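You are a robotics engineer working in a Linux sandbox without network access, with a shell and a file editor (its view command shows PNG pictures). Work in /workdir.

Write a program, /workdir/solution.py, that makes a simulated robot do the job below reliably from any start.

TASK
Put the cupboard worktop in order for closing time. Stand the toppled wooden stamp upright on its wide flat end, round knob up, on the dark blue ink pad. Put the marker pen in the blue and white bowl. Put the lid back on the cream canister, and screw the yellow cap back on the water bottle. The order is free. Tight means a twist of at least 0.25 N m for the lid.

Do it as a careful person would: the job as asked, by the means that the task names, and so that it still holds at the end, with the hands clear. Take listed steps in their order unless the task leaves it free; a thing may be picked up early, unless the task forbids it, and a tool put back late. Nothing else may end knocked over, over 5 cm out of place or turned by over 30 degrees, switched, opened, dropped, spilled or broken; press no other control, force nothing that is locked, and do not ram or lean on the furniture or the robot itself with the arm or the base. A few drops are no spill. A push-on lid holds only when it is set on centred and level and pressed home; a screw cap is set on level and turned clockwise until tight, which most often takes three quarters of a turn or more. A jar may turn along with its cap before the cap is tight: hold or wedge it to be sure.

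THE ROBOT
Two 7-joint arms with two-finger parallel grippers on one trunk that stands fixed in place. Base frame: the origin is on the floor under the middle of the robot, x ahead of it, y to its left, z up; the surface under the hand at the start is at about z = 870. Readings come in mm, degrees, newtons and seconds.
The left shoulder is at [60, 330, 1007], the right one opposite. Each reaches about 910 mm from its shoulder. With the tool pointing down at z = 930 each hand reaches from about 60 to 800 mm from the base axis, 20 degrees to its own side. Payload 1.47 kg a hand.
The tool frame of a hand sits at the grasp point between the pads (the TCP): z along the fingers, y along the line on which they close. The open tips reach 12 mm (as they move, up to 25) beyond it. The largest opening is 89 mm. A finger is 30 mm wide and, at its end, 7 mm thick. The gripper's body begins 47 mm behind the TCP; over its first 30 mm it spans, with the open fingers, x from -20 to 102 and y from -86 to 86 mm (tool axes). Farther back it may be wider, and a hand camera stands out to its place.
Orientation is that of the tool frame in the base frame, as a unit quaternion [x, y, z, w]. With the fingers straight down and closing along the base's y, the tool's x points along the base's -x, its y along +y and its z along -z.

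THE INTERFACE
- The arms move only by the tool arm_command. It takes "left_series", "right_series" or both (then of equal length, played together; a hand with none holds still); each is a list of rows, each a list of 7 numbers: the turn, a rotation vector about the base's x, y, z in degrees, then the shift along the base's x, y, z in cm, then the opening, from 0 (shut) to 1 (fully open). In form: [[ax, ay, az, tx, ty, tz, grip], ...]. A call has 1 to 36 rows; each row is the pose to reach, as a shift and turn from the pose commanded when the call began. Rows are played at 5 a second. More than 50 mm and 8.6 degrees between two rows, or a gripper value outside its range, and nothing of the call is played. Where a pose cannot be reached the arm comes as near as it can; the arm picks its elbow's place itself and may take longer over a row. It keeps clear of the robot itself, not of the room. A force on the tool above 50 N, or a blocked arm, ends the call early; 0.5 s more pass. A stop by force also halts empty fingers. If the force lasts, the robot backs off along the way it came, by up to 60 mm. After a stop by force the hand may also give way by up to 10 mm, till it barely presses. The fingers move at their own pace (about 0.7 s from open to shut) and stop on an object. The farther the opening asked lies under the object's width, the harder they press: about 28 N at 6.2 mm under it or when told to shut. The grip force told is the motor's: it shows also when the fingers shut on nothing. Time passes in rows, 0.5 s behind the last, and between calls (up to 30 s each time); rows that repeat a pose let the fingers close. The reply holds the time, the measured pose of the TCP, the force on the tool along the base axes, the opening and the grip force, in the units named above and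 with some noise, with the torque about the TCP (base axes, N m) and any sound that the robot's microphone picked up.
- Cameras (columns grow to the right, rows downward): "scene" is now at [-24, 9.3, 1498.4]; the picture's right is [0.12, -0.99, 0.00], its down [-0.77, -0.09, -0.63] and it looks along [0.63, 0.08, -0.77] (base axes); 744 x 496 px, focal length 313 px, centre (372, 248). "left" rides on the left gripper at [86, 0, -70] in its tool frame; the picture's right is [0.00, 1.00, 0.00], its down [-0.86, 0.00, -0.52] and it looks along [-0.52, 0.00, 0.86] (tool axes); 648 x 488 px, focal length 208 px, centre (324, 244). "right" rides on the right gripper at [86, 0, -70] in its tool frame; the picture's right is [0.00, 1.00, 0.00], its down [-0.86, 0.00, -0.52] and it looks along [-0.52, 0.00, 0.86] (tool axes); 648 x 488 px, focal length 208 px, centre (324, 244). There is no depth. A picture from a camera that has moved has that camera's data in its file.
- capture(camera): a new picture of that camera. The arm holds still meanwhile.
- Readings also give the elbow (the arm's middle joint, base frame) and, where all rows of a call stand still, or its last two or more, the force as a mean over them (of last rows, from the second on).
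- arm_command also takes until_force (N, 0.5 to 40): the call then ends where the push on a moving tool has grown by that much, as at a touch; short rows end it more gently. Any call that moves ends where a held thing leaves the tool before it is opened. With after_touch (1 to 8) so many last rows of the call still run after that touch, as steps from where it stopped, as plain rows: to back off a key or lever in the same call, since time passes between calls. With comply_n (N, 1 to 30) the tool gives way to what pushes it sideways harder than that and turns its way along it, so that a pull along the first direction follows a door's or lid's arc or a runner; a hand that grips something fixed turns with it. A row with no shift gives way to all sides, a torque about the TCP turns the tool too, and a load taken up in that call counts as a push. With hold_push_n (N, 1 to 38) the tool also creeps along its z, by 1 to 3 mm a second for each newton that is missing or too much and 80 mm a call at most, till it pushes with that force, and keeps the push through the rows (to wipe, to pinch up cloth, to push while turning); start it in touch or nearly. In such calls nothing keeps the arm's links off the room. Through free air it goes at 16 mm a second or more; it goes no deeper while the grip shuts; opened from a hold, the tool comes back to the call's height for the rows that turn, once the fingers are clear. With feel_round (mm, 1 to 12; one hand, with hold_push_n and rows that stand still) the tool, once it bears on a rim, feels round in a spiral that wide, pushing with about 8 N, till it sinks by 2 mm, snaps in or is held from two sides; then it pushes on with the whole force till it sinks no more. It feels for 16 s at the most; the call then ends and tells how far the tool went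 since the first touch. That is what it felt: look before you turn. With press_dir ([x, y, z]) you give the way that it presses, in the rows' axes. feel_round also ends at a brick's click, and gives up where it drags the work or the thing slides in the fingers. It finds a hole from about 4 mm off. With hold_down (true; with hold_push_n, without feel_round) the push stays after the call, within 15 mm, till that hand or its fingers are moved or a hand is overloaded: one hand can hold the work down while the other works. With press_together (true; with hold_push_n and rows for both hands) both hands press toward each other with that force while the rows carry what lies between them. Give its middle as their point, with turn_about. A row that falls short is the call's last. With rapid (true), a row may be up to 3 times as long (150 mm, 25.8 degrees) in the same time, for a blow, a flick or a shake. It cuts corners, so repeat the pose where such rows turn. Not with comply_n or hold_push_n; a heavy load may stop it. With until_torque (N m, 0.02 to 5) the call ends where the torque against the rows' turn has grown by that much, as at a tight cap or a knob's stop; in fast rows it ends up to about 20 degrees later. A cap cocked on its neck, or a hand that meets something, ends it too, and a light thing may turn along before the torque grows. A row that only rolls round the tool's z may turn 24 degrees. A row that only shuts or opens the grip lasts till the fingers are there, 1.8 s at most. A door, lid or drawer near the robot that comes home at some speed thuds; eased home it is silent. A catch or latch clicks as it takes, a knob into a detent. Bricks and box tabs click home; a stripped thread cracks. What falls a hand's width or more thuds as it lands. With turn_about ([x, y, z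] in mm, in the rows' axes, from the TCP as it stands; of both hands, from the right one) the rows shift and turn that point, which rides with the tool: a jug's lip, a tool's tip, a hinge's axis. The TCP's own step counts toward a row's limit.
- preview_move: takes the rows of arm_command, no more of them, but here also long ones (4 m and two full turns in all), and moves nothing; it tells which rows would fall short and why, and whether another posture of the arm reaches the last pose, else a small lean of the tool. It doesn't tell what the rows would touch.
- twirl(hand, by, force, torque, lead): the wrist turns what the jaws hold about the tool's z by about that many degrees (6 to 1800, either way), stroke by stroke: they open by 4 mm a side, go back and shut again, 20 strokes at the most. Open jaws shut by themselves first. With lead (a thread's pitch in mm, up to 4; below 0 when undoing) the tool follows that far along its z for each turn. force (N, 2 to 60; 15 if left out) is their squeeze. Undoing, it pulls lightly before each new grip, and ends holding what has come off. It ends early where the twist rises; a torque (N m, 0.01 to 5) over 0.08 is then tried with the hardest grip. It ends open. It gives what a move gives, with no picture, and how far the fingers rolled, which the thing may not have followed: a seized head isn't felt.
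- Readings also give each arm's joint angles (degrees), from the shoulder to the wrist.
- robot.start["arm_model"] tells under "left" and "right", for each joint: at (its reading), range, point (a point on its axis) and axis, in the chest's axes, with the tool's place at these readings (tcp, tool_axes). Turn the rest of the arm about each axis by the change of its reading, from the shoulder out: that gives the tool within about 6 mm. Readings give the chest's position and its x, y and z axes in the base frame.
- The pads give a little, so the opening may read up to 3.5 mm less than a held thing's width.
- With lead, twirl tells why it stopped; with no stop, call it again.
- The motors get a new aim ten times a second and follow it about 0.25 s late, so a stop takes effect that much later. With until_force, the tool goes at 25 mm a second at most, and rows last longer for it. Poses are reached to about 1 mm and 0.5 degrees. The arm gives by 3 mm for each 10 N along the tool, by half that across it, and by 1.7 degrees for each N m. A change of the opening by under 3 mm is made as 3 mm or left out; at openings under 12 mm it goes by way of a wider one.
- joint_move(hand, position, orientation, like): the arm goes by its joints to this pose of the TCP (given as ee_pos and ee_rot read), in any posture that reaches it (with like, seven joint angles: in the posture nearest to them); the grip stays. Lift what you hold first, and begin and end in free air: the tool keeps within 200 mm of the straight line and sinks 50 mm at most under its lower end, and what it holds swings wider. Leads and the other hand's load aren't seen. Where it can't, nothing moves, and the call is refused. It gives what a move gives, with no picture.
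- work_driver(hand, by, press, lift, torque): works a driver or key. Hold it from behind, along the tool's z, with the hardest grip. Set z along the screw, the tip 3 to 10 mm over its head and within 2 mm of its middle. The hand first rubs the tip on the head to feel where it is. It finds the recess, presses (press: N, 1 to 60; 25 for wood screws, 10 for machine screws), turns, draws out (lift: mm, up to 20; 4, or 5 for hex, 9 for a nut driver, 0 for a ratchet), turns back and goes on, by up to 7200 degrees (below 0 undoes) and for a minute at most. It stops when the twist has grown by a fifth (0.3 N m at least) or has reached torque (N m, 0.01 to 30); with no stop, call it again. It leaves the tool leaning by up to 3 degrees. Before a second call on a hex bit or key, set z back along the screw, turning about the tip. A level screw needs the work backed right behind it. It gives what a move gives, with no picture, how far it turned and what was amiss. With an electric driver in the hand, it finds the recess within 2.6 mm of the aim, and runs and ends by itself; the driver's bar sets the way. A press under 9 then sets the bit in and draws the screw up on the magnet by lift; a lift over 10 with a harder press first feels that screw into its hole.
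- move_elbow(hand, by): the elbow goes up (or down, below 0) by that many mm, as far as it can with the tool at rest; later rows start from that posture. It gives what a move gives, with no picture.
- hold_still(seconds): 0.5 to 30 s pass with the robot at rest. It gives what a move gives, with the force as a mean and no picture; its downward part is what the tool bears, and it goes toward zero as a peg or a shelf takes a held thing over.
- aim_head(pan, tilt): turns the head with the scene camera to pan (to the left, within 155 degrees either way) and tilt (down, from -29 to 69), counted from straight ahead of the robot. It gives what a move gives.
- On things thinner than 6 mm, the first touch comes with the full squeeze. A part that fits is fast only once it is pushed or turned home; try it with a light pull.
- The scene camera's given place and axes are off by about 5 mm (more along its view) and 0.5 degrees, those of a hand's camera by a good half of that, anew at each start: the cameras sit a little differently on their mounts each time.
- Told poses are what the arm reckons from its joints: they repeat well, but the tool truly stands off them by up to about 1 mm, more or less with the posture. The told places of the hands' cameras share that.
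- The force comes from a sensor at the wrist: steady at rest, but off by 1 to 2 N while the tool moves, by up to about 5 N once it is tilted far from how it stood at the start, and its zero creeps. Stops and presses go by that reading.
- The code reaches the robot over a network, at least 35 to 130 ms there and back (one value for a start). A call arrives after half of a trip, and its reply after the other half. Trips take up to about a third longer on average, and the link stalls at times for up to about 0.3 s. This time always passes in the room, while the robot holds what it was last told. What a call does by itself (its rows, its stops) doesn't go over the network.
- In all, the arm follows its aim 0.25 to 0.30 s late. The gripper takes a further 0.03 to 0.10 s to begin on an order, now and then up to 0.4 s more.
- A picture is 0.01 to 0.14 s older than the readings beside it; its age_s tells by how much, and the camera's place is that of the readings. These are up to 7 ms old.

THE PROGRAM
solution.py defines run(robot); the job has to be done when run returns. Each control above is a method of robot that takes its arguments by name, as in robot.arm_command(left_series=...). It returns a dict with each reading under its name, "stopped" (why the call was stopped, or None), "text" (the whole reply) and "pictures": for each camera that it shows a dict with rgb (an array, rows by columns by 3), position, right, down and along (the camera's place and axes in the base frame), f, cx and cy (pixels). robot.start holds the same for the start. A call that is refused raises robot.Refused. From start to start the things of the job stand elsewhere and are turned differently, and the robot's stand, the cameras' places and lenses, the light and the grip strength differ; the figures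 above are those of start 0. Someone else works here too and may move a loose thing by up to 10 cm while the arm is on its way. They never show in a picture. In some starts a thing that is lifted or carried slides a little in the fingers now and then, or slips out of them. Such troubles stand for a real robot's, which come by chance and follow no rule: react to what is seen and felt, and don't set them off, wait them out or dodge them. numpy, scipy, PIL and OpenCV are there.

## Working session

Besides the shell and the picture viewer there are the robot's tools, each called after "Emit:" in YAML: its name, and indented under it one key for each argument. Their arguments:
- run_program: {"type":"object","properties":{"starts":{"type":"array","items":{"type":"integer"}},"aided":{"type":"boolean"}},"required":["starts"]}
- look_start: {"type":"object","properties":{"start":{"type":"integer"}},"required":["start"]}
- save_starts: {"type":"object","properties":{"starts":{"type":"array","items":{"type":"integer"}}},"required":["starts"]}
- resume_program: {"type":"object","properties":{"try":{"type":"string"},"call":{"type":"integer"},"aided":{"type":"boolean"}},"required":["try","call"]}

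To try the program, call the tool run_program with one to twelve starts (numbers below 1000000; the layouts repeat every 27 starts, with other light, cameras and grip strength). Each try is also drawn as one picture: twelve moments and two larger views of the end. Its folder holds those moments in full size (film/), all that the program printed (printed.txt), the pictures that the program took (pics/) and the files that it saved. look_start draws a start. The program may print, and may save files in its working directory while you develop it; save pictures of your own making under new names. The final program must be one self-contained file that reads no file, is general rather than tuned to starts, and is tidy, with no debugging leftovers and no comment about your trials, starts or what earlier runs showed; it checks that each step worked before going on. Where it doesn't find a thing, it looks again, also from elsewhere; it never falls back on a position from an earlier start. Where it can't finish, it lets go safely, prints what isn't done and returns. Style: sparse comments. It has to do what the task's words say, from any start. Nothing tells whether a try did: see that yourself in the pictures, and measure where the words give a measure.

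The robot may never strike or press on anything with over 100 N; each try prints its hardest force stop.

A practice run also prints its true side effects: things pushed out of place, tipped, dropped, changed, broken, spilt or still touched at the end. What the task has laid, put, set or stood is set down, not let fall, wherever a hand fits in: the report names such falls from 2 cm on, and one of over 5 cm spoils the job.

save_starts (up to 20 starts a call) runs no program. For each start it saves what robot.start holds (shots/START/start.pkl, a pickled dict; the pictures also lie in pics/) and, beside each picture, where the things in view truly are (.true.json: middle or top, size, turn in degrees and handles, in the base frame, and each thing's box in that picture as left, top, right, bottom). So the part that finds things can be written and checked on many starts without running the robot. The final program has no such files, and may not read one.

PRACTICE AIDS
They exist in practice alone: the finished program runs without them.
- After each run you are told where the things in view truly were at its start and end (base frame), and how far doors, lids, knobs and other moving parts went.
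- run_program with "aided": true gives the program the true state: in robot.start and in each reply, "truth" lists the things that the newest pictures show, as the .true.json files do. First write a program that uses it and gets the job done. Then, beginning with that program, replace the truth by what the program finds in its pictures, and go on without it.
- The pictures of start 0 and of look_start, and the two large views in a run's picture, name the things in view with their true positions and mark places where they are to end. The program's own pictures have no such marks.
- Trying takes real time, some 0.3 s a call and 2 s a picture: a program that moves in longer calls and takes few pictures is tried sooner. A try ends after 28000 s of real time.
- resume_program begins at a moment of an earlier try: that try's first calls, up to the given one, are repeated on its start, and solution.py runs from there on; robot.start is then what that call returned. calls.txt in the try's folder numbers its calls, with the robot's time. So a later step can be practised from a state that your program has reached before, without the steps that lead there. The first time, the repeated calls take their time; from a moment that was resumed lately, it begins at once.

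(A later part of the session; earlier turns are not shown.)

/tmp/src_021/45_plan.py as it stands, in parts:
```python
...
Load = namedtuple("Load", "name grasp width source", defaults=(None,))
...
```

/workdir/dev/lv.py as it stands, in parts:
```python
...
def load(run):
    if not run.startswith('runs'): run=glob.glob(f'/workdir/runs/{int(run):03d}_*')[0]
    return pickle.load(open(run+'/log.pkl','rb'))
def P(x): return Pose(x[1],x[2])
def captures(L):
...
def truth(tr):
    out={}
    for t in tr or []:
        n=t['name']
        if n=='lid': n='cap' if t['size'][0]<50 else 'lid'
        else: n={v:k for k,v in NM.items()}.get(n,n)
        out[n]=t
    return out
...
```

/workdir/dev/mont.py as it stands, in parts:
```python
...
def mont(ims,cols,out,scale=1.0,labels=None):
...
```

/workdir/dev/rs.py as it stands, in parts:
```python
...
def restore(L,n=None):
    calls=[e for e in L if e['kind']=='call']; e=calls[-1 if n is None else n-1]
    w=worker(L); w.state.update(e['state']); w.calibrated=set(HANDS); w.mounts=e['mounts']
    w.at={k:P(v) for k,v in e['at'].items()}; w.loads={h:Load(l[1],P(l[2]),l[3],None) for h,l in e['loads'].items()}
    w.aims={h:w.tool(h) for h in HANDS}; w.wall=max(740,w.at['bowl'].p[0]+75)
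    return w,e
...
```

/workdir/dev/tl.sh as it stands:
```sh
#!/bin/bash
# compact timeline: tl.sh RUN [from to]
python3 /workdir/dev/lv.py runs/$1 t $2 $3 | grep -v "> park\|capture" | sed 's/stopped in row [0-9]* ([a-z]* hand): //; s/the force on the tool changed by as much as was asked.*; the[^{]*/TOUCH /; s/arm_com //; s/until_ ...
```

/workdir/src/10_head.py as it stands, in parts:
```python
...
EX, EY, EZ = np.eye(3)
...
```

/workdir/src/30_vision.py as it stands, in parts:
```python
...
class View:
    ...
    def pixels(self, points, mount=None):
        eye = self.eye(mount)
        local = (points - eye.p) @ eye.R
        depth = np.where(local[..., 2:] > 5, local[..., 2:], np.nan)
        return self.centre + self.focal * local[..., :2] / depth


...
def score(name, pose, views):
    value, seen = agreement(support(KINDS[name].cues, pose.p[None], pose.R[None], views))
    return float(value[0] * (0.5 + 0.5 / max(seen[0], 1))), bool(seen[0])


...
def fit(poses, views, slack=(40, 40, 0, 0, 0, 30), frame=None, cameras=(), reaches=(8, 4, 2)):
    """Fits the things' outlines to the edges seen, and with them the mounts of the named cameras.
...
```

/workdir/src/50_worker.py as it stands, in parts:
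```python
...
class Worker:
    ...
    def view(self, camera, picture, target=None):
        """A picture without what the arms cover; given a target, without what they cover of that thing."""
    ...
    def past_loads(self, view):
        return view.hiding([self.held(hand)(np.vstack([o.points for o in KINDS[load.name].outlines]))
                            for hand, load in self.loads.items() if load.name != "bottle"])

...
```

```bash
cd /workdir && for r in 026_start5 026_start19 026_start25; do echo == $r; dev/tl.sh $r | grep -B9 -A0 -m8 "TROUBLE \(locate\|close_on\|approach\|take\)" | cut -c1-150 | grep -v "TROUBLE \(take\|stand\|put_\|cap_\)"; done
```

```text
== 026_start5
 98 t 220.4 l [274.0 -32.0 897.9] F[0.2 -0.4 0.2] op35.6   
 99 t 221.5 l [274.0 -30.7 896.9] F[0.3 0.0 0.2] op35.6   
100 t 222.6 l [275.0 -32.0 897.9] F[0.2 -0.1 0.3] op35.6   
101 t 224.0 l [275.0 -31.9 897.8] F[0.2 -0.2 0.3] op16.7   
102 t 225.7 l [275.8 -32.7 933.4] F[0.3 -0.1 -0.1] op16.7   
      load [-0.7  0.3 18.8] [179.8   0.    0.2] pen [275.4 -32.1 914.6] err [0.4 0.9 0.6] lean 0.3 0
   > approach left bowl
104 t 229.2 l [275.9 -32.1 1138.3] F[0.1 -0.1 0.0] op16.4   
105 t 230.8 l [399.5 6.1 1138.9] F[0.2 -0.2 0.4] op0.0  the held thing left the tool; the commanded pose is now the  {'heard': 'thud'}
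      TROUBLE approach the pen slipped out of the fingers
--
   > close_on right stamp 62
155 t 332.8 r [360.3 313.6 973.6] F[0.4 0.3 -0.1] op76.9   
156 t 337.2 r [383.4 317.3 910.2] F[0.2 0.2 -0.1] op76.9 uf=4  
157 t 339.1 r [383.3 317.5 910.3] F[0.4 0.1 2.5] op62.0   
158 t 340.8 r [383.2 317.0 945.1] F[0.3 0.3 -0.7] op62.0   
      load [-13.8  -0.4  31.3] [-84.1  84.  -58.1] stamp [368.2 314.1 920.7] err [-0.8 -0.9  0.7] lean 89.6 89
   > approach right pad
160 t 342.3 r [378.9 308.7 946.6] F[0.5 0.3 -0.5] op62.0   
161 t 344.6 r [370.6 244.0 947.9] F[-0.4 -0.5 -0.2] op0.0  the held thing left the tool; the commanded pose is now the 
      TROUBLE approach the stamp slipped out of the fingers
--
181 t 385.5 l [315.2 301.7 967.9] F[0.4 -0.1 0.4] op48.7   
      located stamp [351.1 281.  887.2] err [ 2.1 -2.  -1.8]
   > close_on left stamp 31
183 t 386.8 l [314.0 299.2 965.6] F[0.8 0.2 0.3] op48.7   
184 t 391.2 l [333.4 286.8 901.8] F[0.0 0.0 1.6] op48.7 uf=4  
185 t 392.7 l [334.7 285.3 904.8] F[0.6 -2.1 6.7] op30.7   
186 t 394.4 l [335.0 286.0 939.6] F[0.6 0.2 0.1] op30.7   
      load [-49.7  -0.   26.8] [-70.2  77.2 -60.2] stamp [351.5 281.6 922.3] err [ 0.5 -2.4 -1.7] lean 100.1 99
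   > approach left pad
      TROUBLE approach no free way to the pad
== 026_start19
 36 t  92.2 r [393.4 -50.6 897.0] F[0.1 0.2 0.3] op54.1 uf=4  
 37 t  93.6 r [393.5 -50.6 897.2] F[0.1 0.2 0.4] op31.5   
 38 t  95.3 r [393.9 -50.3 932.4] F[0.0 0.0 0.0] op31.5   
      load [ 0.4 -0.1 27.4] [173.9  46.6  -0.2] cap [394.1 -50.  911.6] err [ 0.1 -0.  -0.4] lean 0.0 0
   > screw_cap right
   > approach right bottle
 40 t  98.3 r [393.8 -50.5 1152.6] F[-0.1 0.0 0.1] op31.5   
 41 t 100.3 r [383.2 102.0 1151.9] F[-0.3 0.1 0.1] op31.5   
      load [ 0.3  0.  27.3] [-173.9  -46.6    0.2] cap [ 383.5  102.2 1131.2] err [-0.5  0.2  0.2] lean 0.4 0
      TROUBLE locate the bottle is not where it was
      located bottle [401.  119.6 976.5] err [-0.  -0.4  0.5]
      TROUBLE approach the bottle is not where it was
--
179 t 380.5 l [319.0 264.3 1214.7] F[-0.4 0.3 0.0] op77.5   
182 t 383.8 l [318.9 264.4 974.8] F[-0.6 0.2 -0.1] op77.5   
      located stamp [319.6 264.2 886. ] err [ 0.6 -0.8  0. ]
   > close_on left stamp 62
184 t 385.1 l [319.3 264.4 975.0] F[-0.5 0.4 0.0] op77.5   
185 t 389.5 l [336.0 267.2 909.1] F[-0.6 0.4 0.0] op77.5 uf=4  
186 t 391.1 l [336.0 267.2 909.1] F[-0.4 0.5 0.0] op0.0   
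187 t 392.8 l [336.0 267.2 909.1] F[-0.5 0.5 0.1] op76.8   
188 t 395.0 l [319.4 263.7 974.7] F[-0.3 0.3 -0.4] op76.8   
      TROUBLE close_on the fingers did not get round the stamp
== 026_start25
 36 t  85.6 l [399.8 -16.5 961.9] F[0.6 -0.2 -0.4] op54.0   
 37 t  89.9 l [399.7 -16.0 897.3] F[0.4 -0.5 -0.2] op54.0 uf=4  
 38 t  91.3 l [399.7 -15.9 897.2] F[0.1 0.0 0.1] op31.1   
 39 t  93.0 l [399.5 -15.9 932.3] F[0.3 0.1 -0.2] op31.1   
      load [ 0.7  0.1 27.4] [166.4 -68.6  -0.2] cap [399.9 -16.5 911.5] err [-0.1 -0.5  0.5] lean 0.0 0
   > screw_cap left
   > approach left bottle
 41 t  95.9 l [398.6 -16.2 1152.1] F[0.2 -0.2 -0.2] op31.1   
 42 t  97.3 l [492.2 41.7 1152.1] F[0.2 -0.1 0.0] op0.0  the held thing left the tool; the commanded pose is now the  {'heard': 'thud'}
      TROUBLE approach the cap slipped out of the fingers
```

```bash
cd /workdir && cat > dev/cv.py <<'E'
import sys; sys.path.insert(0,'dev')
from rs import *
ims=[];tags=[]
for run in sys.argv[1:]:
    L=load(run); n=0
    caps={c[0]:c for c in captures(L)}
    for i,e in enumerate(L):
        if e['kind']=='call': n+=1
        if e['kind']=='out' and e['fn']=='locate' and e['args'][0]=='bottle' and any(l[1]=='cap' for l in e['loads'].values()):
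            k=max(c for c in caps if c<=n); w,ee=restore(L,k)
            cam,pic=next(iter(ee['pics'].items())); pic={**pic,'rgb':cv2.imdecode(pic['rgb'],1)}
            w.loads={h:Load(l[1],P(l[2]),l[3],None) for h,l in e['loads'].items()}
            v=w.past_loads(w.view(cam,pic,'bottle')); v.rgb=pic['rgb']; T=np.array(truth(ee['reply']['truth'])['bottle']['centre'])
            p,q=fit({'bottle':w.at['bottle']},[v],(30,30,0,0,0,30)); print(run,k,'q %.2f'%q['bottle'],np.round(score('bottle',p['bottle'],[v]),2),'before',(w.at['bottle'].p-T)[:2],'after',(p['bottle'].p-T)[:2])
            uv=v.pixels(w.at['bottle'](EZ*200)).astype(int); sl=(slice(max(uv[1]-60,0),uv[1]+60),slice(uv[0]-80,uv[0]+80))
            for im in (v.rgb,np.dstack([(v.layers['gold']*255*(0.3+0.7*v.free)).astype(np.uint8)]*3)):
                ims.append(cv2.resize(im[sl],(320,240),interpolation=cv2.INTER_NEAREST)); tags.append(f'{run[-3:]} {k}')
mont(ims,6,'/tmp/m.png',0.7,tags)
E
python3 dev/cv.py runs/026_*
```

```text
runs/026_start10 45 q 0.57 [0.7 1. ] before [0.2 0.6] after [-0.7  0.6]
runs/026_start15 44 q 0.67 [0.8 1. ] before [0.1 0.3] after [0.3 0.8]
runs/026_start16 44 q 0.26 [0.5 1. ] before [ 0.1 -0.3] after [ 0.1 -0.5]
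runs/026_start17 44 q 0.68 [0.6 1. ] before [ 0.6 -0.1] after [-0.6 -0.2]
runs/026_start18 44 q 0.14 [0.3 1. ] before [-0.1 -0.4] after [-0.2 -0.8]
runs/026_start19 44 q 0.12 [0.3 1. ] before [-0.  -0.4] after [-0.9 -0.7]
runs/026_start19 102 q 0.26 [0.4 1. ] before [ 0.6 -0.6] after [-0.1 -0.2]
runs/026_start20 45 q 0.38 [0.5 1. ] before [-0.4  0.4] after [-0.3  1.1]
runs/026_start22 46 q 0.62 [0.7 1. ] before [ 0.1 -0. ] after [-1.2  1.4]
runs/026_start23 44 q 0.33 [0.5 1. ] before [-0.1 -0. ] after [-0.7  1.1]
runs/026_start25 89 q 0.43 [0.5 1. ] before [-0.4 -0.2] after [-1.1  1.3]
runs/026_start5 44 q 0.47 [0.6 1. ] before [ 0.1 -0.6] after [-1.   1.1]
runs/026_start9 44 q 0.70 [0.7 1. ] before [0.1 0.3] after [0.1 1. ]
```

View /tmp/m.png

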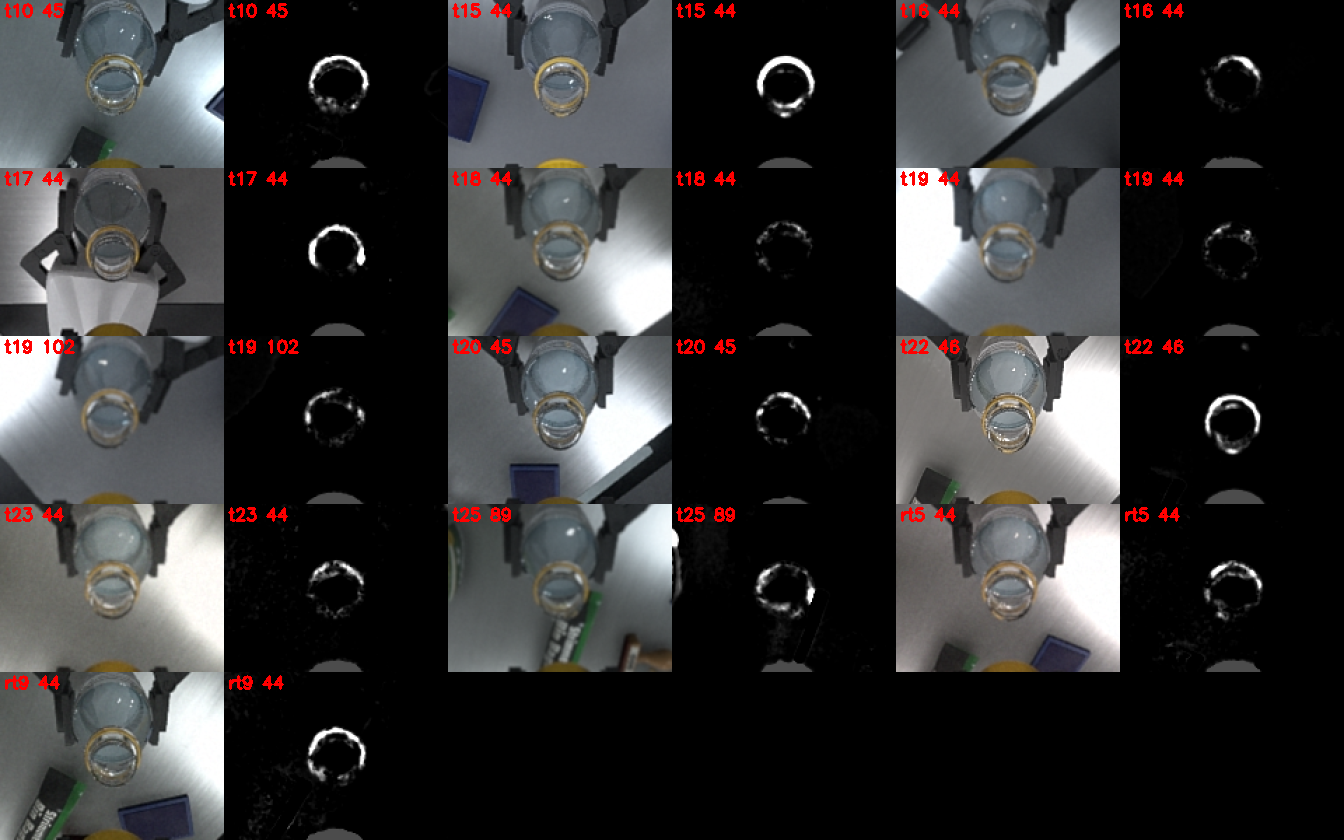

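```bash
cd /workdir && wc -l src/*.py && cat src/10_head.py src/20_things.py
```

```text
  112 src/10_head.py
  130 src/20_things.py
  252 src/30_vision.py
  143 src/40_arm.py
  187 src/45_plan.py
  229 src/48_tasks.py
  332 src/50_worker.py
  356 src/60_jobs.py
 1741 total
"""Tidy the worktop: cap on the bottle, lid on the canister, pen in the bowl, stamp on the pad.

Lengths are in mm and angles in degrees, in the base frame unless named otherwise.
"""
from collections import namedtuple
from copy import copy
from functools import partial
from itertools import combinations_with_replacement, product

import cv2
import numpy as np
from scipy.optimize import least_squares
from scipy.spatial.transform import Rotation

HANDS = ("left", "right")
OTHER = {"left": "right", "right": "left"}
SIDE = {"left": 1.0, "right": -1.0}
TOP = 870.0
SPAN = 88.9
EX, EY, EZ = np.eye(3)
DOWN = np.diag([-1.0, 1.0, -1.0])


class Trouble(Exception):
    """A step did not work as it should."""


class NoWay(Trouble):
    """A thing cannot be brought to its place from where it lies."""


# ---------------------------------------------------------------- geometry

def spin(vector):
    return Rotation.from_rotvec(vector, degrees=True).as_matrix()


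def turn_between(a, b):
    return Rotation.from_matrix(b @ np.swapaxes(a, -1, -2)).as_rotvec(degrees=True)


def heading(angle):
    return np.array([np.cos(np.radians(angle)), np.sin(np.radians(angle)), 0.0])


def bearing(vector):
    return np.degrees(np.arctan2(vector[1], vector[0]))


def wrap(angle):
    return (angle + 180.0) % 360.0 - 180.0


def ramp(x, low, high):
    return np.clip((x - low) / (high - low), 0.0, 1.0)


def apart(a, b):
    return float(np.hypot(a[0] - b[0], a[1] - b[1]))


def at_height(p, z):
    return np.array([p[0], p[1], z], float)


class Pose(namedtuple("Pose", "p R")):
    def __call__(self, points):
        return np.asarray(points, float) @ self.R.T + self.p

    def __matmul__(self, other):
        return Pose(self(other.p), self.R @ other.R)

    def inverse(self):
        return Pose(-self.p @ self.R, self.R.T)

    def shifted(self, by):
        return Pose(self.p + by, self.R)

    def upright(self, z):
        return Pose(at_height(self.p, z), spin(EZ * bearing(self.R[:, 0])))

    def near(self, other, distance, angle):
        return np.linalg.norm(self.p - other.p) < distance and np.linalg.norm(turn_between(self.R, other.R)) < angle

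    @property
    def lean(self):
        return np.degrees(np.arccos(np.clip(self.R[2, 2], -1.0, 1.0)))


def backed(pose, by):
    return pose.shifted(-by * pose.R[:, 2])


def tip_depth(opening):
    """How far the fingertips reach beyond the TCP at this opening."""
    return np.sqrt(55.0 ** 2 - (opening / 2 - 9.0) ** 2) - 30.0


def lathe(profile, n=48):
    angles = np.arange(n) * 360.0 / n
    return np.array([heading(a) * r + EZ * z for r, z in profile for a in angles])


def lattice(xs, ys, zs):
    return np.array(list(product(xs, ys, zs)), float)


def outward(points):
    flat = points * [1, 1, 0]
    return flat / np.linalg.norm(flat, axis=1, keepdims=True)


# ---------------------------------------------------------------- the things

# A cue is a set of points that show a colour (or lack it, with sign -1); an outline is a convex
# part whose edge is looked for. A rest is a way in which the thing can lie on a flat top.
Cue = namedtuple("Cue", "colour points sign normals", defaults=(1, None))
Outline = namedtuple("Outline", "colour points")
Kind = namedtuple("Kind", "cues outlines symmetry rests solids")

STANDING = Pose(np.zeros(3), np.eye(3))
CAP_R, CAP_H = 15.6, 12.8
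BOTTLE_R, BOTTLE_WAIST, BOTTLE_H, RING_H, CAP_SEAT = 32.0, 60.0, 213.0, 199.4, 203.0
CANISTER_R, CANISTER_H = 53.0, 135.0
LID_R, LID_H, LID_CROWN, LID_SEAT = 56.0, 44.0, 25.0, 122.0
PAD_H = 13.0
PEN_R, PEN_HALF = 9.0, 67.5
BOWL_R, BOWL_H = 75.0, 68.0
BOWL_INSIDE = np.array([(0, 11), (28, 12), (42, 20), (55, 32), (65, 47), (72, 68)], float)
KNOB = np.array([0.0, 0.0, 61.0])
HOMES = {"cap": "bottle", "lid": "canister", "pen": "bowl", "stamp": "pad"}
WANTED = {"cap": "tight on the bottle", "lid": "on the canister", "pen": "in the bowl", "stamp": "standing on the pad"}


def disc(radius, z):
    return np.vstack([lathe([(radius, z)], 14), lathe([(radius / 2, z)], 6)])


def wall(colour, profile, sink=0.0):
    points = lathe(profile, 20)
    return Cue(colour, points, 1, outward(points) - EZ * sink)


def faces(colour, parts):
    return Cue(colour, np.vstack([points for _, points in parts]), 1,
               np.vstack([np.tile(normal, (len(points), 1)) for normal, points in parts]))


def label(angles, heights):
    """Points on the oval body of the spray bottle."""
    return np.array([heading(a) * [55, 29, 0] + EZ * z for a in angles for z in heights])


def along_x(points):
    return points[:, [2, 0, 1]]


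KINDS = {
    "cap": Kind(
        [Cue("yellow", disc(11, 12)), Cue("yellow", lathe([(25, 7)], 16), -1)],
        [Outline("yellow", lathe([(CAP_R, 0), (CAP_R, 11.6), (14.8, CAP_H)]))],
        0, [STANDING], [("post", CAP_R, 0, CAP_H)]),
    "bottle": Kind(
        [wall("trace", [(15, RING_H)], -0.3), Cue("warm", lathe([(29, RING_H)], 16), -1),
         Cue("water", lathe([(12, 112), (12, 126), (10, 140)], 5)),
         Cue("warm", lathe([(14, 70), (14, 105)], 5), -1)],
        [Outline("gold", lathe([(15.7, RING_H - 2.1), (15.7, RING_H + 2.1)]))],
        0, [STANDING], [("post", BOTTLE_R, 0, 150), ("post", 25, 150, 175), ("post", 17, 175, 218)]),
    "canister": Kind(
        [Cue("inside", disc(44, CANISTER_H)), Cue("inside", lathe([(61, CANISTER_H)], 20), -1)],
        [Outline("inside", lathe([(51.3, CANISTER_H - 1.2)]))],
        0, [STANDING], [("post", CANISTER_R, 0, CANISTER_H)]),
    "lid": Kind(
        [Cue("cream", lathe([(46, 20), (34, 22)], 12)), Cue("wood", disc(5, 39))],
        [Outline("cream", lathe([(54.9, -0.5), (55, 14.5), (53.3, 18), (49.3, 20.6)])),
         Outline("wood", lathe([(8.6, 34.6), (11.1, 38.6), (8.6, 42.6)], 24))],
        0, [STANDING], [("post", LID_R, 0, LID_CROWN), ("post", 11, LID_CROWN, LID_H)]),
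    "pad": Kind(
        [Cue("navy", lattice((-43, -22, 0, 22, 43), (-28, -10, 10, 28), [PAD_H])),
         Cue("navy", np.vstack([lattice((-40, -20, 0, 20, 40), (-44, 44), [8]),
                                lattice((-59, 59), (-26, -9, 9, 26), [8])]), -1)],
        [Outline("navy", lattice((-49.1, 49.1), (-34, 34), (1.5, 10)))],
        180, [STANDING], [("box", (-50, -35, 0), (50, 35, PAD_H))]),
    "bowl": Kind(
        [wall("blue", [(68, 48), (73, 60)], 0.6), Cue("ivory", disc(55, BOWL_H)),
         Cue("ivory", lathe([(88, BOWL_H)], 20), -1)],
        [Outline("ivory", lathe([(73, BOWL_H - 0.5)]))],
        0, [STANDING], [("shell", BOWL_INSIDE)]),
    "pen": Kind(
        [Cue("dark", lattice((23, 33, 43, 53, 62), (-4, 4), [0])),
         Cue("light", lattice((-54, -42, -30, -18, -6, 8), (-3, 3), [2])),
         Cue("dark", np.vstack([lattice((25, 42, 60), (-19, 19), [0]), [[80, 0, 0]]]), -1),
         Cue("light", lattice((-50, -25, 0), (-16, 16), [0]), -1)],
        [Outline("black", along_x(lathe([(9, 19), (9, 66)], 12))),
         Outline("black", along_x(lathe([(8.2, -67), (8.2, -59)], 12)))],
        360, [Pose(EZ * PEN_R, np.eye(3))], [("box", (-PEN_HALF, -9, -9), (PEN_HALF, 9, 9))]),
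    "stamp": Kind(
        [Cue("wood", np.vstack([lattice((-9, 0, 9), [0], (52, 60)), lattice([0], [0], (26, 35, 44, 72))])),
         faces("grain", [(EZ, lattice((-26, -17, 17, 26), (-9, 9), [18]))]
               + [(s * EX, lattice([s * 31], (-8, 8), (7, 14))) for s in (-1, 1)]
               + [(s * EY, lattice((-28, -14, 14, 28), [s * 16], [16.5])) for s in (-1, 1)]),
         Cue("wood", np.vstack([lattice((-24, 24), [0], (48, 62, 76)), lattice((-12, 12), [0], [90]),
                                lattice((-40, 40), [0], (5, 15))]), -1)],
        [Outline("wood", lattice((-30.8, 30.8), (-15.5, 15.5), (14.6, 17.6))),
         Outline("wood", lathe([(7.3, 37), (14.7, 57), (15.3, 63), (13.6, 69), (7.8, 74.5), (1, 77)], 16))],
        360, [Pose(EZ * 16, spin(EX * 90)), STANDING, Pose(EZ * 31, spin(EY * 104))],
        [("box", (-31, -16, 0), (31, 16, 18)), ("box", (-15, -15, 18), (15, 15, 78))]),
    "foot": Kind([], [], 0, [], [("box", (-31, -16, 0), (31, 16, 18))]),
    "spray": Kind(
        [Cue("leafy", lattice((-7, 7), [0], (214, 224))),
         Cue("leafy", np.array([(-38, 0, 212), (-39, 0, 224), (-47, 0, 260), (0, 0, 219)])),
         faces("leafy", [(heading(a), label([a], (16, 38, 60, 88))) for a in (-130, -110, -90, -70, -50)]),
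         Cue("green", np.vstack([label((-115, -90, -65), (112, -10)), lattice((-64, 64), [0], (30, 70))]), -1)],
        [Outline("green", lathe([(16.5, 210), (16.5, 229)], 16)),
         Outline("green", lattice((-55, -40), (-8, 8), (252, 269))),
         *(Outline("green", label((a, a + 29), (8, 98))) for a in (-148, -119, -90, -61))],
        360, [STANDING],
        [("box", (-57, -20, 0), (57, 20, 130)), ("box", (-42, -31, 0), (42, 31, 130)),
         ("box", (-44, -25, 130), (44, 25, 200)), ("box", (-60, -20, 200), (60, 20, 273))]),
    "roll": Kind(
        [Cue("wrapper", lattice((-80, -55, -28, 0, 28, 55, 80), (-14, 0, 14), [28])),
         faces("green", [(np.array([0, y, z - 26]) / 26, lattice((-60, -30, 0, 30, 60), [y], [z]))
                         for y, z in ((13, 48), (20, 42), (25, 33))]),
         Cue("green", lattice((-60, -30, 0, 30, 60), (0, -10), [51]), -1),
         Cue("wrapper", np.vstack([lattice((-60, 0, 60), (-44, 44), [28]), lattice((-110, 110), [0], [28])]), -1)],
        [Outline("wrapper", np.vstack([along_x(lathe([(25.5, -73), (25.5, 73)], 16)) + EZ * 26.5,
                                       lattice((-94, 94), (-25, 25), [26])]))],
        360, [STANDING], [("box", (-84, -27, 0), (84, 27, 55)), ("box", (-97, -27, 0), (97, 27, 36))]),
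    "fingers": Kind(
        [], [Outline("black", np.vstack([lattice((-15.4, 14), [side * 44.95], (11.8, -18)),
                                         lattice([14], [side * 52.7], (11.8, 2))])) for side in (-1, 1)], 0, [], []),
}




def propped(stamp, pad):
    """The pose of a stamp on its side, with those of its three ends raised that lie over the pad."""
    ends = stamp([(-26, 0, 9), (26, 0, 9), KNOB])
    rise = TOP + 16 + PAD_H * np.all(np.abs(pad.inverse()(ends)[:, :2]) < (52, 37), 1) - ends[:, 2]
    ahead, aside, up = np.linalg.solve(np.c_[(ends - stamp.p)[:, :2], np.ones(3)], rise)
    return Pose(stamp.p + EZ * up, spin(np.degrees([aside, -ahead, 0])) @ stamp.R)
```

```bash
cd /workdir && cat src/60_jobs.py
```

```text
# ---------------------------------------------------------------- the jobs

class Tidier(Worker):
    def approach(self, hand, name, make_task, choose=None):
        """Goes to the start of a route aimed at a thing, watching for changes; returns the route as seen from there."""
        for _ in range(5):
            task = make_task()
            way = choose() if choose else self.plan(hand, task)
            if way is None:
                raise Trouble(f"no free way to the {name}")
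            if not self.set_out(way, task.opening):
                self.park(hand)
                continue
            views = [self.past_loads(self.look(camera)) for camera in (hand, "scene")]
            if self.refresh(views):
                continue
            planned = self.at[name]
            self.move(hand, way.lead[-1], 24)
            view = self.look(hand, name)
            if hand in self.loads:
                self.measure_load(hand, view)
            held = any(load.name == name for load in self.loads.values())
            self.locate(name, [self.past_loads(view)], 0.12 if held else 0.4)
            task = make_task()
            route = task.route(way.key)
            gap, reach = extremes(self.arms[hand], self.room(hand), task, [route])
            if gap[0] > 0 and reach[0] < 647 and not differs(name, planned, self.at[name], 12):
                return route
        raise Trouble(f"the hand could not be set over the {name}")

    def confirm(self, hand, name, tolerance):
        """Makes sure that a thing has not moved while the hand came down to it."""
        expected = self.at[name]
        self.locate(name, [self.past_loads(self.look(hand, name))], 0.26)
        if apart(expected.p, self.at[name].p) > tolerance:
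            raise Trouble(f"the {name} has moved")

    def close_on(self, hand, name, route, width):
        (before, grasp), opening = route[:2], self.grips[hand]
        self.move(hand, before, 15)
        blocked = self.move(hand, grasp, 4, feel=4) and np.linalg.norm(self.tool(hand).p - grasp.p) > 4
        if not blocked:
            self.settle(hand, grasp)
            self.spread(hand, 0)
        if blocked or abs(self.opening(hand) - width) > max(4, width / 8):
            self.spread(hand, opening)
            self.move(hand, before, 10)
            raise Trouble(f"the fingers did not get round the {name}")
        self.loads[hand] = Load(name, self.tool(hand).inverse() @ self.at[name], self.opening(hand), self.at[name])

    def let_go(self, hand, slack):
        self.at[self.loads[hand].name] = self.held(hand)
        self.spread(hand, min(self.loads.pop(hand).width + slack, SPAN))

    def best_pick(self, hand, name, grasping, placing):
        """A plan to take a thing in such a way that it can then be put in its place."""
        task, best = grasping(self.at), None
        for _ in range(8):
            pick = self.plan(hand, task)
            if pick is None or (best and pick.cost > best.cost - 20):
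                break
            load = Load(name, task.route(pick.key)[-1].inverse() @ self.at[name], task.width, self.at[name])
            place = plan(hand, self.arms[hand], self.room(hand, [name]), placing(self.at, load), pick.final, load.width)
            if place:
                best = cheapest([best, pick._replace(cost=pick.cost + place.cost)])
            task = without(task, pick.key)
        return best

    def take(self, name, graspings, placing, hands=HANDS):
        picks = [(self.best_pick(hand, name, grasping, placing), grasping) for hand in hands for grasping in graspings]
        pick, grasping = min(picks, key=lambda item: item[0].cost if item[0] else np.inf)
        if pick is None:
            raise NoWay(f"neither hand can bring the {name} to its place")
        hand, ready = pick.hand, [pick]
        route = self.approach(hand, name, lambda: grasping(self.at),
                              lambda: ready.pop() if ready else self.best_pick(hand, name, grasping, placing))
        self.close_on(hand, name, route, grasping(self.at).width)
        del self.at[name]
        self.move(hand, self.tool(hand).shifted(EZ * 35), 10)
        self.measure_load(hand, self.look(hand))
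        return hand

    def bring(self, hand, placing, target):
        return self.approach(hand, target, lambda: placing(self.at, self.loads[hand]))

    def bottle_shifts(self, hand):
        """Shifts that leave room to turn the cap with this hand, the least first."""
        bottle, room = self.at["bottle"], Room(self.at)
        turns = np.array([pointing_down(yaw) for yaw in ROUND])
        for draw, swerve in [(0, 0), *product((35, 70, 110, 160, 210, 260, 310), (0, -15, 15, -35, 35, -70, 70))]:
            shift = draw * heading(bearing(self.arms[hand].points[0] - bottle.p) + swerve)
            path = np.linspace(bottle.p, bottle.p + shift, 12)
            lifts = [lift for lift in (4, 22, 66) if room.gap(path + EZ * (lift + 40), 43, ["bottle"]).min() > 0
                     and room.gap(path[:, None] + lathe([(BOTTLE_R, lift)], 12), 2, ["bottle"]).min() > 0]
            landing = room.gap(path[-1] + lathe([(BOTTLE_R, 5), (0, 5)], 12), 8, ["bottle"]).min()
            sweep = hand_gap(room, Task([], None, 46, 46, ("bottle",)), np.tile(path[-1] + EZ * 230, (24, 1)), turns)
            if sweep.min() > 0 and not draw:
                yield shift
            elif sweep.min() > 0 and lifts and landing > 0 and WORKTOP[0] + 70 < path[-1, 0] and abs(path[-1, 1]) < 330:
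                yield shift + EZ * lifts[0]

    def choose_capping(self):
        """Which hand caps, from where the other holds the bottle, how it shifts it, and whether it goes first."""
        options, cap = [], Load("cap", Pose(EZ * 27, DOWN), 2 * CAP_R)
        trials = [(np.linalg.norm(s[:2]) / 3 + s[2] / 2 + 20 * s.any(), hand, s)
                  for hand in HANDS for s in self.bottle_shifts(hand)]
        for effort, hand, shift in sorted(trials, key=lambda trial: trial[0]):
            if options and min(option[0] for option in options) < 60 + effort:
                break
            for way in np.arange(0, 141, 20) * SIDE[hand]:
                hold = self.plan(OTHER[hand], holding_bottle(self.at, way, shift))
                if hold is None:
                    continue
                arm, room = self.arms[hand], self.room(hand, other=hold.final)
                room.things["bottle"] = self.at["bottle"].shifted(shift * [1, 1, 0])
                top = plan(hand, arm, room, capping(room.things, cap))
                first = top and plan(hand, arm, room, taking_cap(self.at), self.joints(hand))
                pick = first or (top and self.plan(hand, taking_cap(self.at)))
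                if pick:
                    cost = hold.cost + top.cost + pick.cost + effort + (0 if first else 45)
                    options.append((cost, hand, way, shift, bool(first)))
        if not options:
            raise NoWay("the hands cannot get at the cap and the bottle together")
        return min(options, key=lambda option: option[0])[1:]

    def shift_bottle(self, hand, shift):
        if np.linalg.norm(shift[:2]) > 5:
            start = self.tool(hand)
            up, across, down = (start.shifted(step) for step in hop(shift))
            self.move(hand, up, 6)
            self.move(hand, across, 8)
            self.move(hand, down.shifted(-EZ * 3), 3, feel=3)
            self.note("bottle", self.at["bottle"].shifted(shift * [1, 1, 0]))

    def hold_bottle(self, hand, way, shift):
        route = self.approach(hand, "bottle", lambda: holding_bottle(self.at, way, shift))
        self.move(hand, route[0], 15)
        if self.move(hand, route[1], 5, feel=4):
            raise Trouble("the fingers met something over the bottle")
        self.confirm(hand, "bottle", 6)
        self.close_on(hand, "bottle", route[1:], BOTTLE_WAIST)
        self.bottle_lift = shift[2]
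        self.shift_bottle(hand, shift)

    def release_bottle(self, hand):
        self.shift_bottle(hand, at_height(self.loads[hand].source.p - self.held(hand).p, self.bottle_lift))
        self.let_go(hand, SPAN)
        self.at["bottle"] = self.at["bottle"].upright(TOP)
        self.move(hand, backed(self.tool(hand), 10).shifted(EZ * 130), 12)

    def lower(self, hand, over):
        """Lowers the load by way of a pose till it touches, and returns the height of its foot over the worktop."""
        if not self.move(hand, over, 5, feel=5):
            self.settle(hand, over)
            if not self.move(hand, over.shifted(-EZ * 40), 2, feel=4):
                raise Trouble(f"nothing was felt under the {self.loads[hand].name}")
        return self.height(hand)

    def height(self, hand):
        return self.held(hand).p[2] - TOP

    def twirl(self, hand, **arguments):
        reply = self.call("twirl", hand=hand, **arguments)
        self.aims[hand] = self.tool(hand)
        return reply["stopped"] or "", reply.get("fingers rolled", 0.0)

    def screw_cap(self, hand):
        if self.lower(hand, self.bring(hand, capping, "bottle")[1]) > BOTTLE_H - 3.5:
            self.stand(hand, 10, hold_push_n=8, feel_round=4)
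            self.stand(hand, 5, hold_push_n=2)
        if not CAP_SEAT - 2 < self.height(hand) < BOTTLE_H - 3.5:
            raise Trouble("the cap does not go over the neck")
        load = self.loads.pop(hand)
        stopped, rolled = self.twirl(hand, by=900, force=15, torque=0.35, lead=3)
        print("cap", stopped, rolled)
        # A cap that is cocked on the thread jams long before it is down.
        if "torque asked for" in stopped and rolled > 150:
            self.at["cap"] = self.at["bottle"].shifted(EZ * CAP_SEAT)
            self.placed.add("cap")
        else:
            self.twirl(hand, by=-900, force=25, lead=-3)
            self.spread(hand, 0)
            if self.opening(hand) > load.width - 4:
                self.loads[hand] = load
        if hand not in self.loads:
            self.spread(hand, 46)
            self.lift(hand, 35)
        if "cap" not in self.placed:
            raise Trouble("the cap did not screw down tight")

    def cap_bottle(self):
        hand, way, shift, hold_first = self.choose_capping()
        holder = OTHER[hand]
        if hold_first:
            self.hold_bottle(holder, way, shift)
        self.take("cap", [taking_cap], capping, [hand])
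        if not hold_first:
            self.park(hand)
            self.hold_bottle(holder, way, shift)
        self.screw_cap(hand)
        self.park(hand)
        self.release_bottle(holder)

    def press_lid(self, hand):
        """Presses on the knob with shut fingers, and returns the lid's height under the push."""
        reach = LID_H + tip_depth(0)
        touch = Pose(self.at["lid"].p + EZ * reach, pointing_down(bearing(-self.tool(hand).R[:, 0])))
        self.spread(hand, 0)
        self.move(hand, touch.shifted(EZ * 14), 10)
        if not self.move(hand, touch.shifted(-EZ * 8), 2, feel=4):
            raise Trouble("the lid's knob was not felt")
        self.stand(hand, 12, hold_push_n=22)
        height = self.tool(hand).p[2] - reach - TOP
        self.move(hand, touch.shifted(EZ * 40), 8)
        return height

    def lid_canister(self):
        hand = self.take("lid", [taking_lid], lidding)
        self.sounds = ""
        if self.lower(hand, self.bring(hand, lidding, "canister")[1]) > LID_SEAT + 8:
            self.stand(hand, 10, hold_push_n=10, feel_round=6)
            self.stand(hand, 5, hold_push_n=2)
        if self.height(hand) > LID_SEAT + 8:
            raise Trouble("the lid does not go over the rim")
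        self.let_go(hand, 20)
        self.at["lid"] = self.at["lid"].upright(TOP + LID_SEAT)
        self.move(hand, self.tool(hand).shifted(EZ * 55), 12)
        self.locate("lid", [self.look(hand, "lid")])
        if apart(self.at["lid"].p, self.at["canister"].p) > 8:
            raise Trouble("the lid is not on the canister")
        height = self.press_lid(hand)
        print("lid", round(height, 1), self.sounds.split())
        if self.sounds.rfind("snap") <= self.sounds.rfind("pop") and height > LID_SEAT + 1.5:
            raise Trouble("the lid did not snap home")
        self.placed.add("lid")

    def pen_shows(self, hand):
        """Whether the pen's black ends show in the bowl."""
        view = self.look(hand)
        hollow = lattice(np.arange(-64, 65, 2), np.arange(-64, 65, 2), [BOWL_H - 8])
        hollow = view.pixels(self.at["bowl"](hollow[np.hypot(*hollow.T[:2]) < 64]))
        print("pen", np.sum(sample(view.layers["dark"] * view.free, hollow) > 0.8))
        return np.sum(sample(view.layers["dark"] * view.free, hollow) > 0.8) > 20

    def put_pen_away(self):
        hand = self.take("pen", [taking_pen], dropping_off_pen)
        over, release, away = self.bring(hand, dropping_off_pen, "bowl")
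        self.move(hand, over, 15)
        if self.move(hand, release, 3, feel=3) and self.tool(hand).p[2] > release.p[2] + 12:
            raise Trouble("the pen met something over the bowl")
        self.confirm(hand, "bowl", 14)
        self.let_go(hand, 17)
        self.move(hand, away, 10)
        if not self.pen_shows(hand):
            self.lift(hand, 80)
            self.spread(hand, SPAN)
            if not self.pen_shows(hand):
                del self.at["pen"]
                raise Trouble("the pen is not in the bowl")
        self.placed.add("pen")

    def stamp_stands(self):
        foot = "stamp" in self.at and self.at["pad"].inverse() @ self.at["stamp"]
        return foot and foot.lean < 12 and np.hypot(*foot.p[:2]) < 18

    def stand_stamp(self):
        if not self.stamp_stands():
            hand = self.take("stamp", [taking_knob, taking_foot], standing_stamp)
            over, release, _ = self.bring(hand, standing_stamp, "pad")
            self.move(hand, over, 15)
            if self.lower(hand, release.shifted(EZ * 10)) > PAD_H + 14:
                raise Trouble("the stamp met something over the pad")
            self.let_go(hand, 17)
            self.move(hand, backed(self.tool(hand), 60), 8)
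            self.park(hand)
            del self.at["stamp"]
            self.take_stock()
            print("stamp", "stamp" in self.at and (self.at["pad"].inverse() @ self.at["stamp"]).p.round(1))
            if not self.stamp_stands():
                raise Trouble("the stamp does not stand on the pad")
        self.placed.add("stamp")

    def put_down(self, hand):
        route = self.go(hand, laying_out(self.at, self.loads[hand], self.spots))
        if route is None:
            raise Trouble(f"there is no place to set the {self.loads[hand].name} down")
        self.lower(hand, route[1])
        self.let_go(hand, 17)
        self.move(hand, backed(self.tool(hand), 60), 10)

    def finish(self, name):
        job = {"cap": self.cap_bottle, "lid": self.lid_canister, "pen": self.put_pen_away, "stamp": self.stand_stamp}
        try:
            job[name]()
        except NoWay:
            if self.loads:
                raise
            print(f"The {name} is laid out in a clear place first.")
            self.put_down(self.take(name, any_holds(name, self.at[name]), partial(laying_out, spots=self.spots)))
            self.take_stock()
            job[name]()
        self.refresh(self.overview())

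    def recover(self):
        """Frees both hands, sets down what is still held and takes stock anew."""
        for hand in sorted(HANDS, key=lambda h: abs(self.tool(h).R[2, 2]), reverse=True):
            if hand in self.loads and self.loads[hand].name == "bottle":
                self.release_bottle(hand)
            elif hand in self.loads and hand not in self.parked:
                self.lift(hand, 40)
            self.park(hand)
        for hand in list(self.loads):
            self.refresh([self.past_loads(view) for view in self.overview()])
            self.put_down(hand)
        self.take_stock()

    def give_up(self, hand):
        """Sets down whatever the hand holds on what is below it, and draws the hand back."""
        if hand in self.loads and self.move(hand, self.tool(hand).shifted(-EZ * (self.height(hand) + 20)), 5, feel=4):
            self.let_go(hand, 28)
            self.lift(hand, 130)
        self.park(hand)

    def attempt(self, step, *arguments):
        try:
            step(*arguments)
        except Trouble as trouble:
            print(f"Trouble: {trouble}.")
            self.setbacks += 1
            return False
        return True

    def regroup(self):
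        if not any(self.attempt(self.recover) for _ in range(3)):
            for hand in HANDS:
                self.attempt(self.give_up, hand)
            return self.attempt(self.recover)
        return True

    def tidy(self):
        if not (self.attempt(self.get_ready) or self.regroup()):
            return
        for name in [name for repeats in (2, 2, 1) for name in HOMES for _ in range(repeats)]:
            if name not in self.placed and name in self.at and HOMES[name] in self.at:
                if not (self.attempt(self.finish, name) or self.regroup()):
                    return
            if "stamp" in self.placed and not self.stamp_stands():
                self.placed.remove("stamp")


def run(robot):
    tidier = Tidier(robot)
    tidier.tidy()
    for name, wanted in WANTED.items():
        if name not in tidier.placed:
            print(f"Not done: the {name} is not {wanted}.")
```

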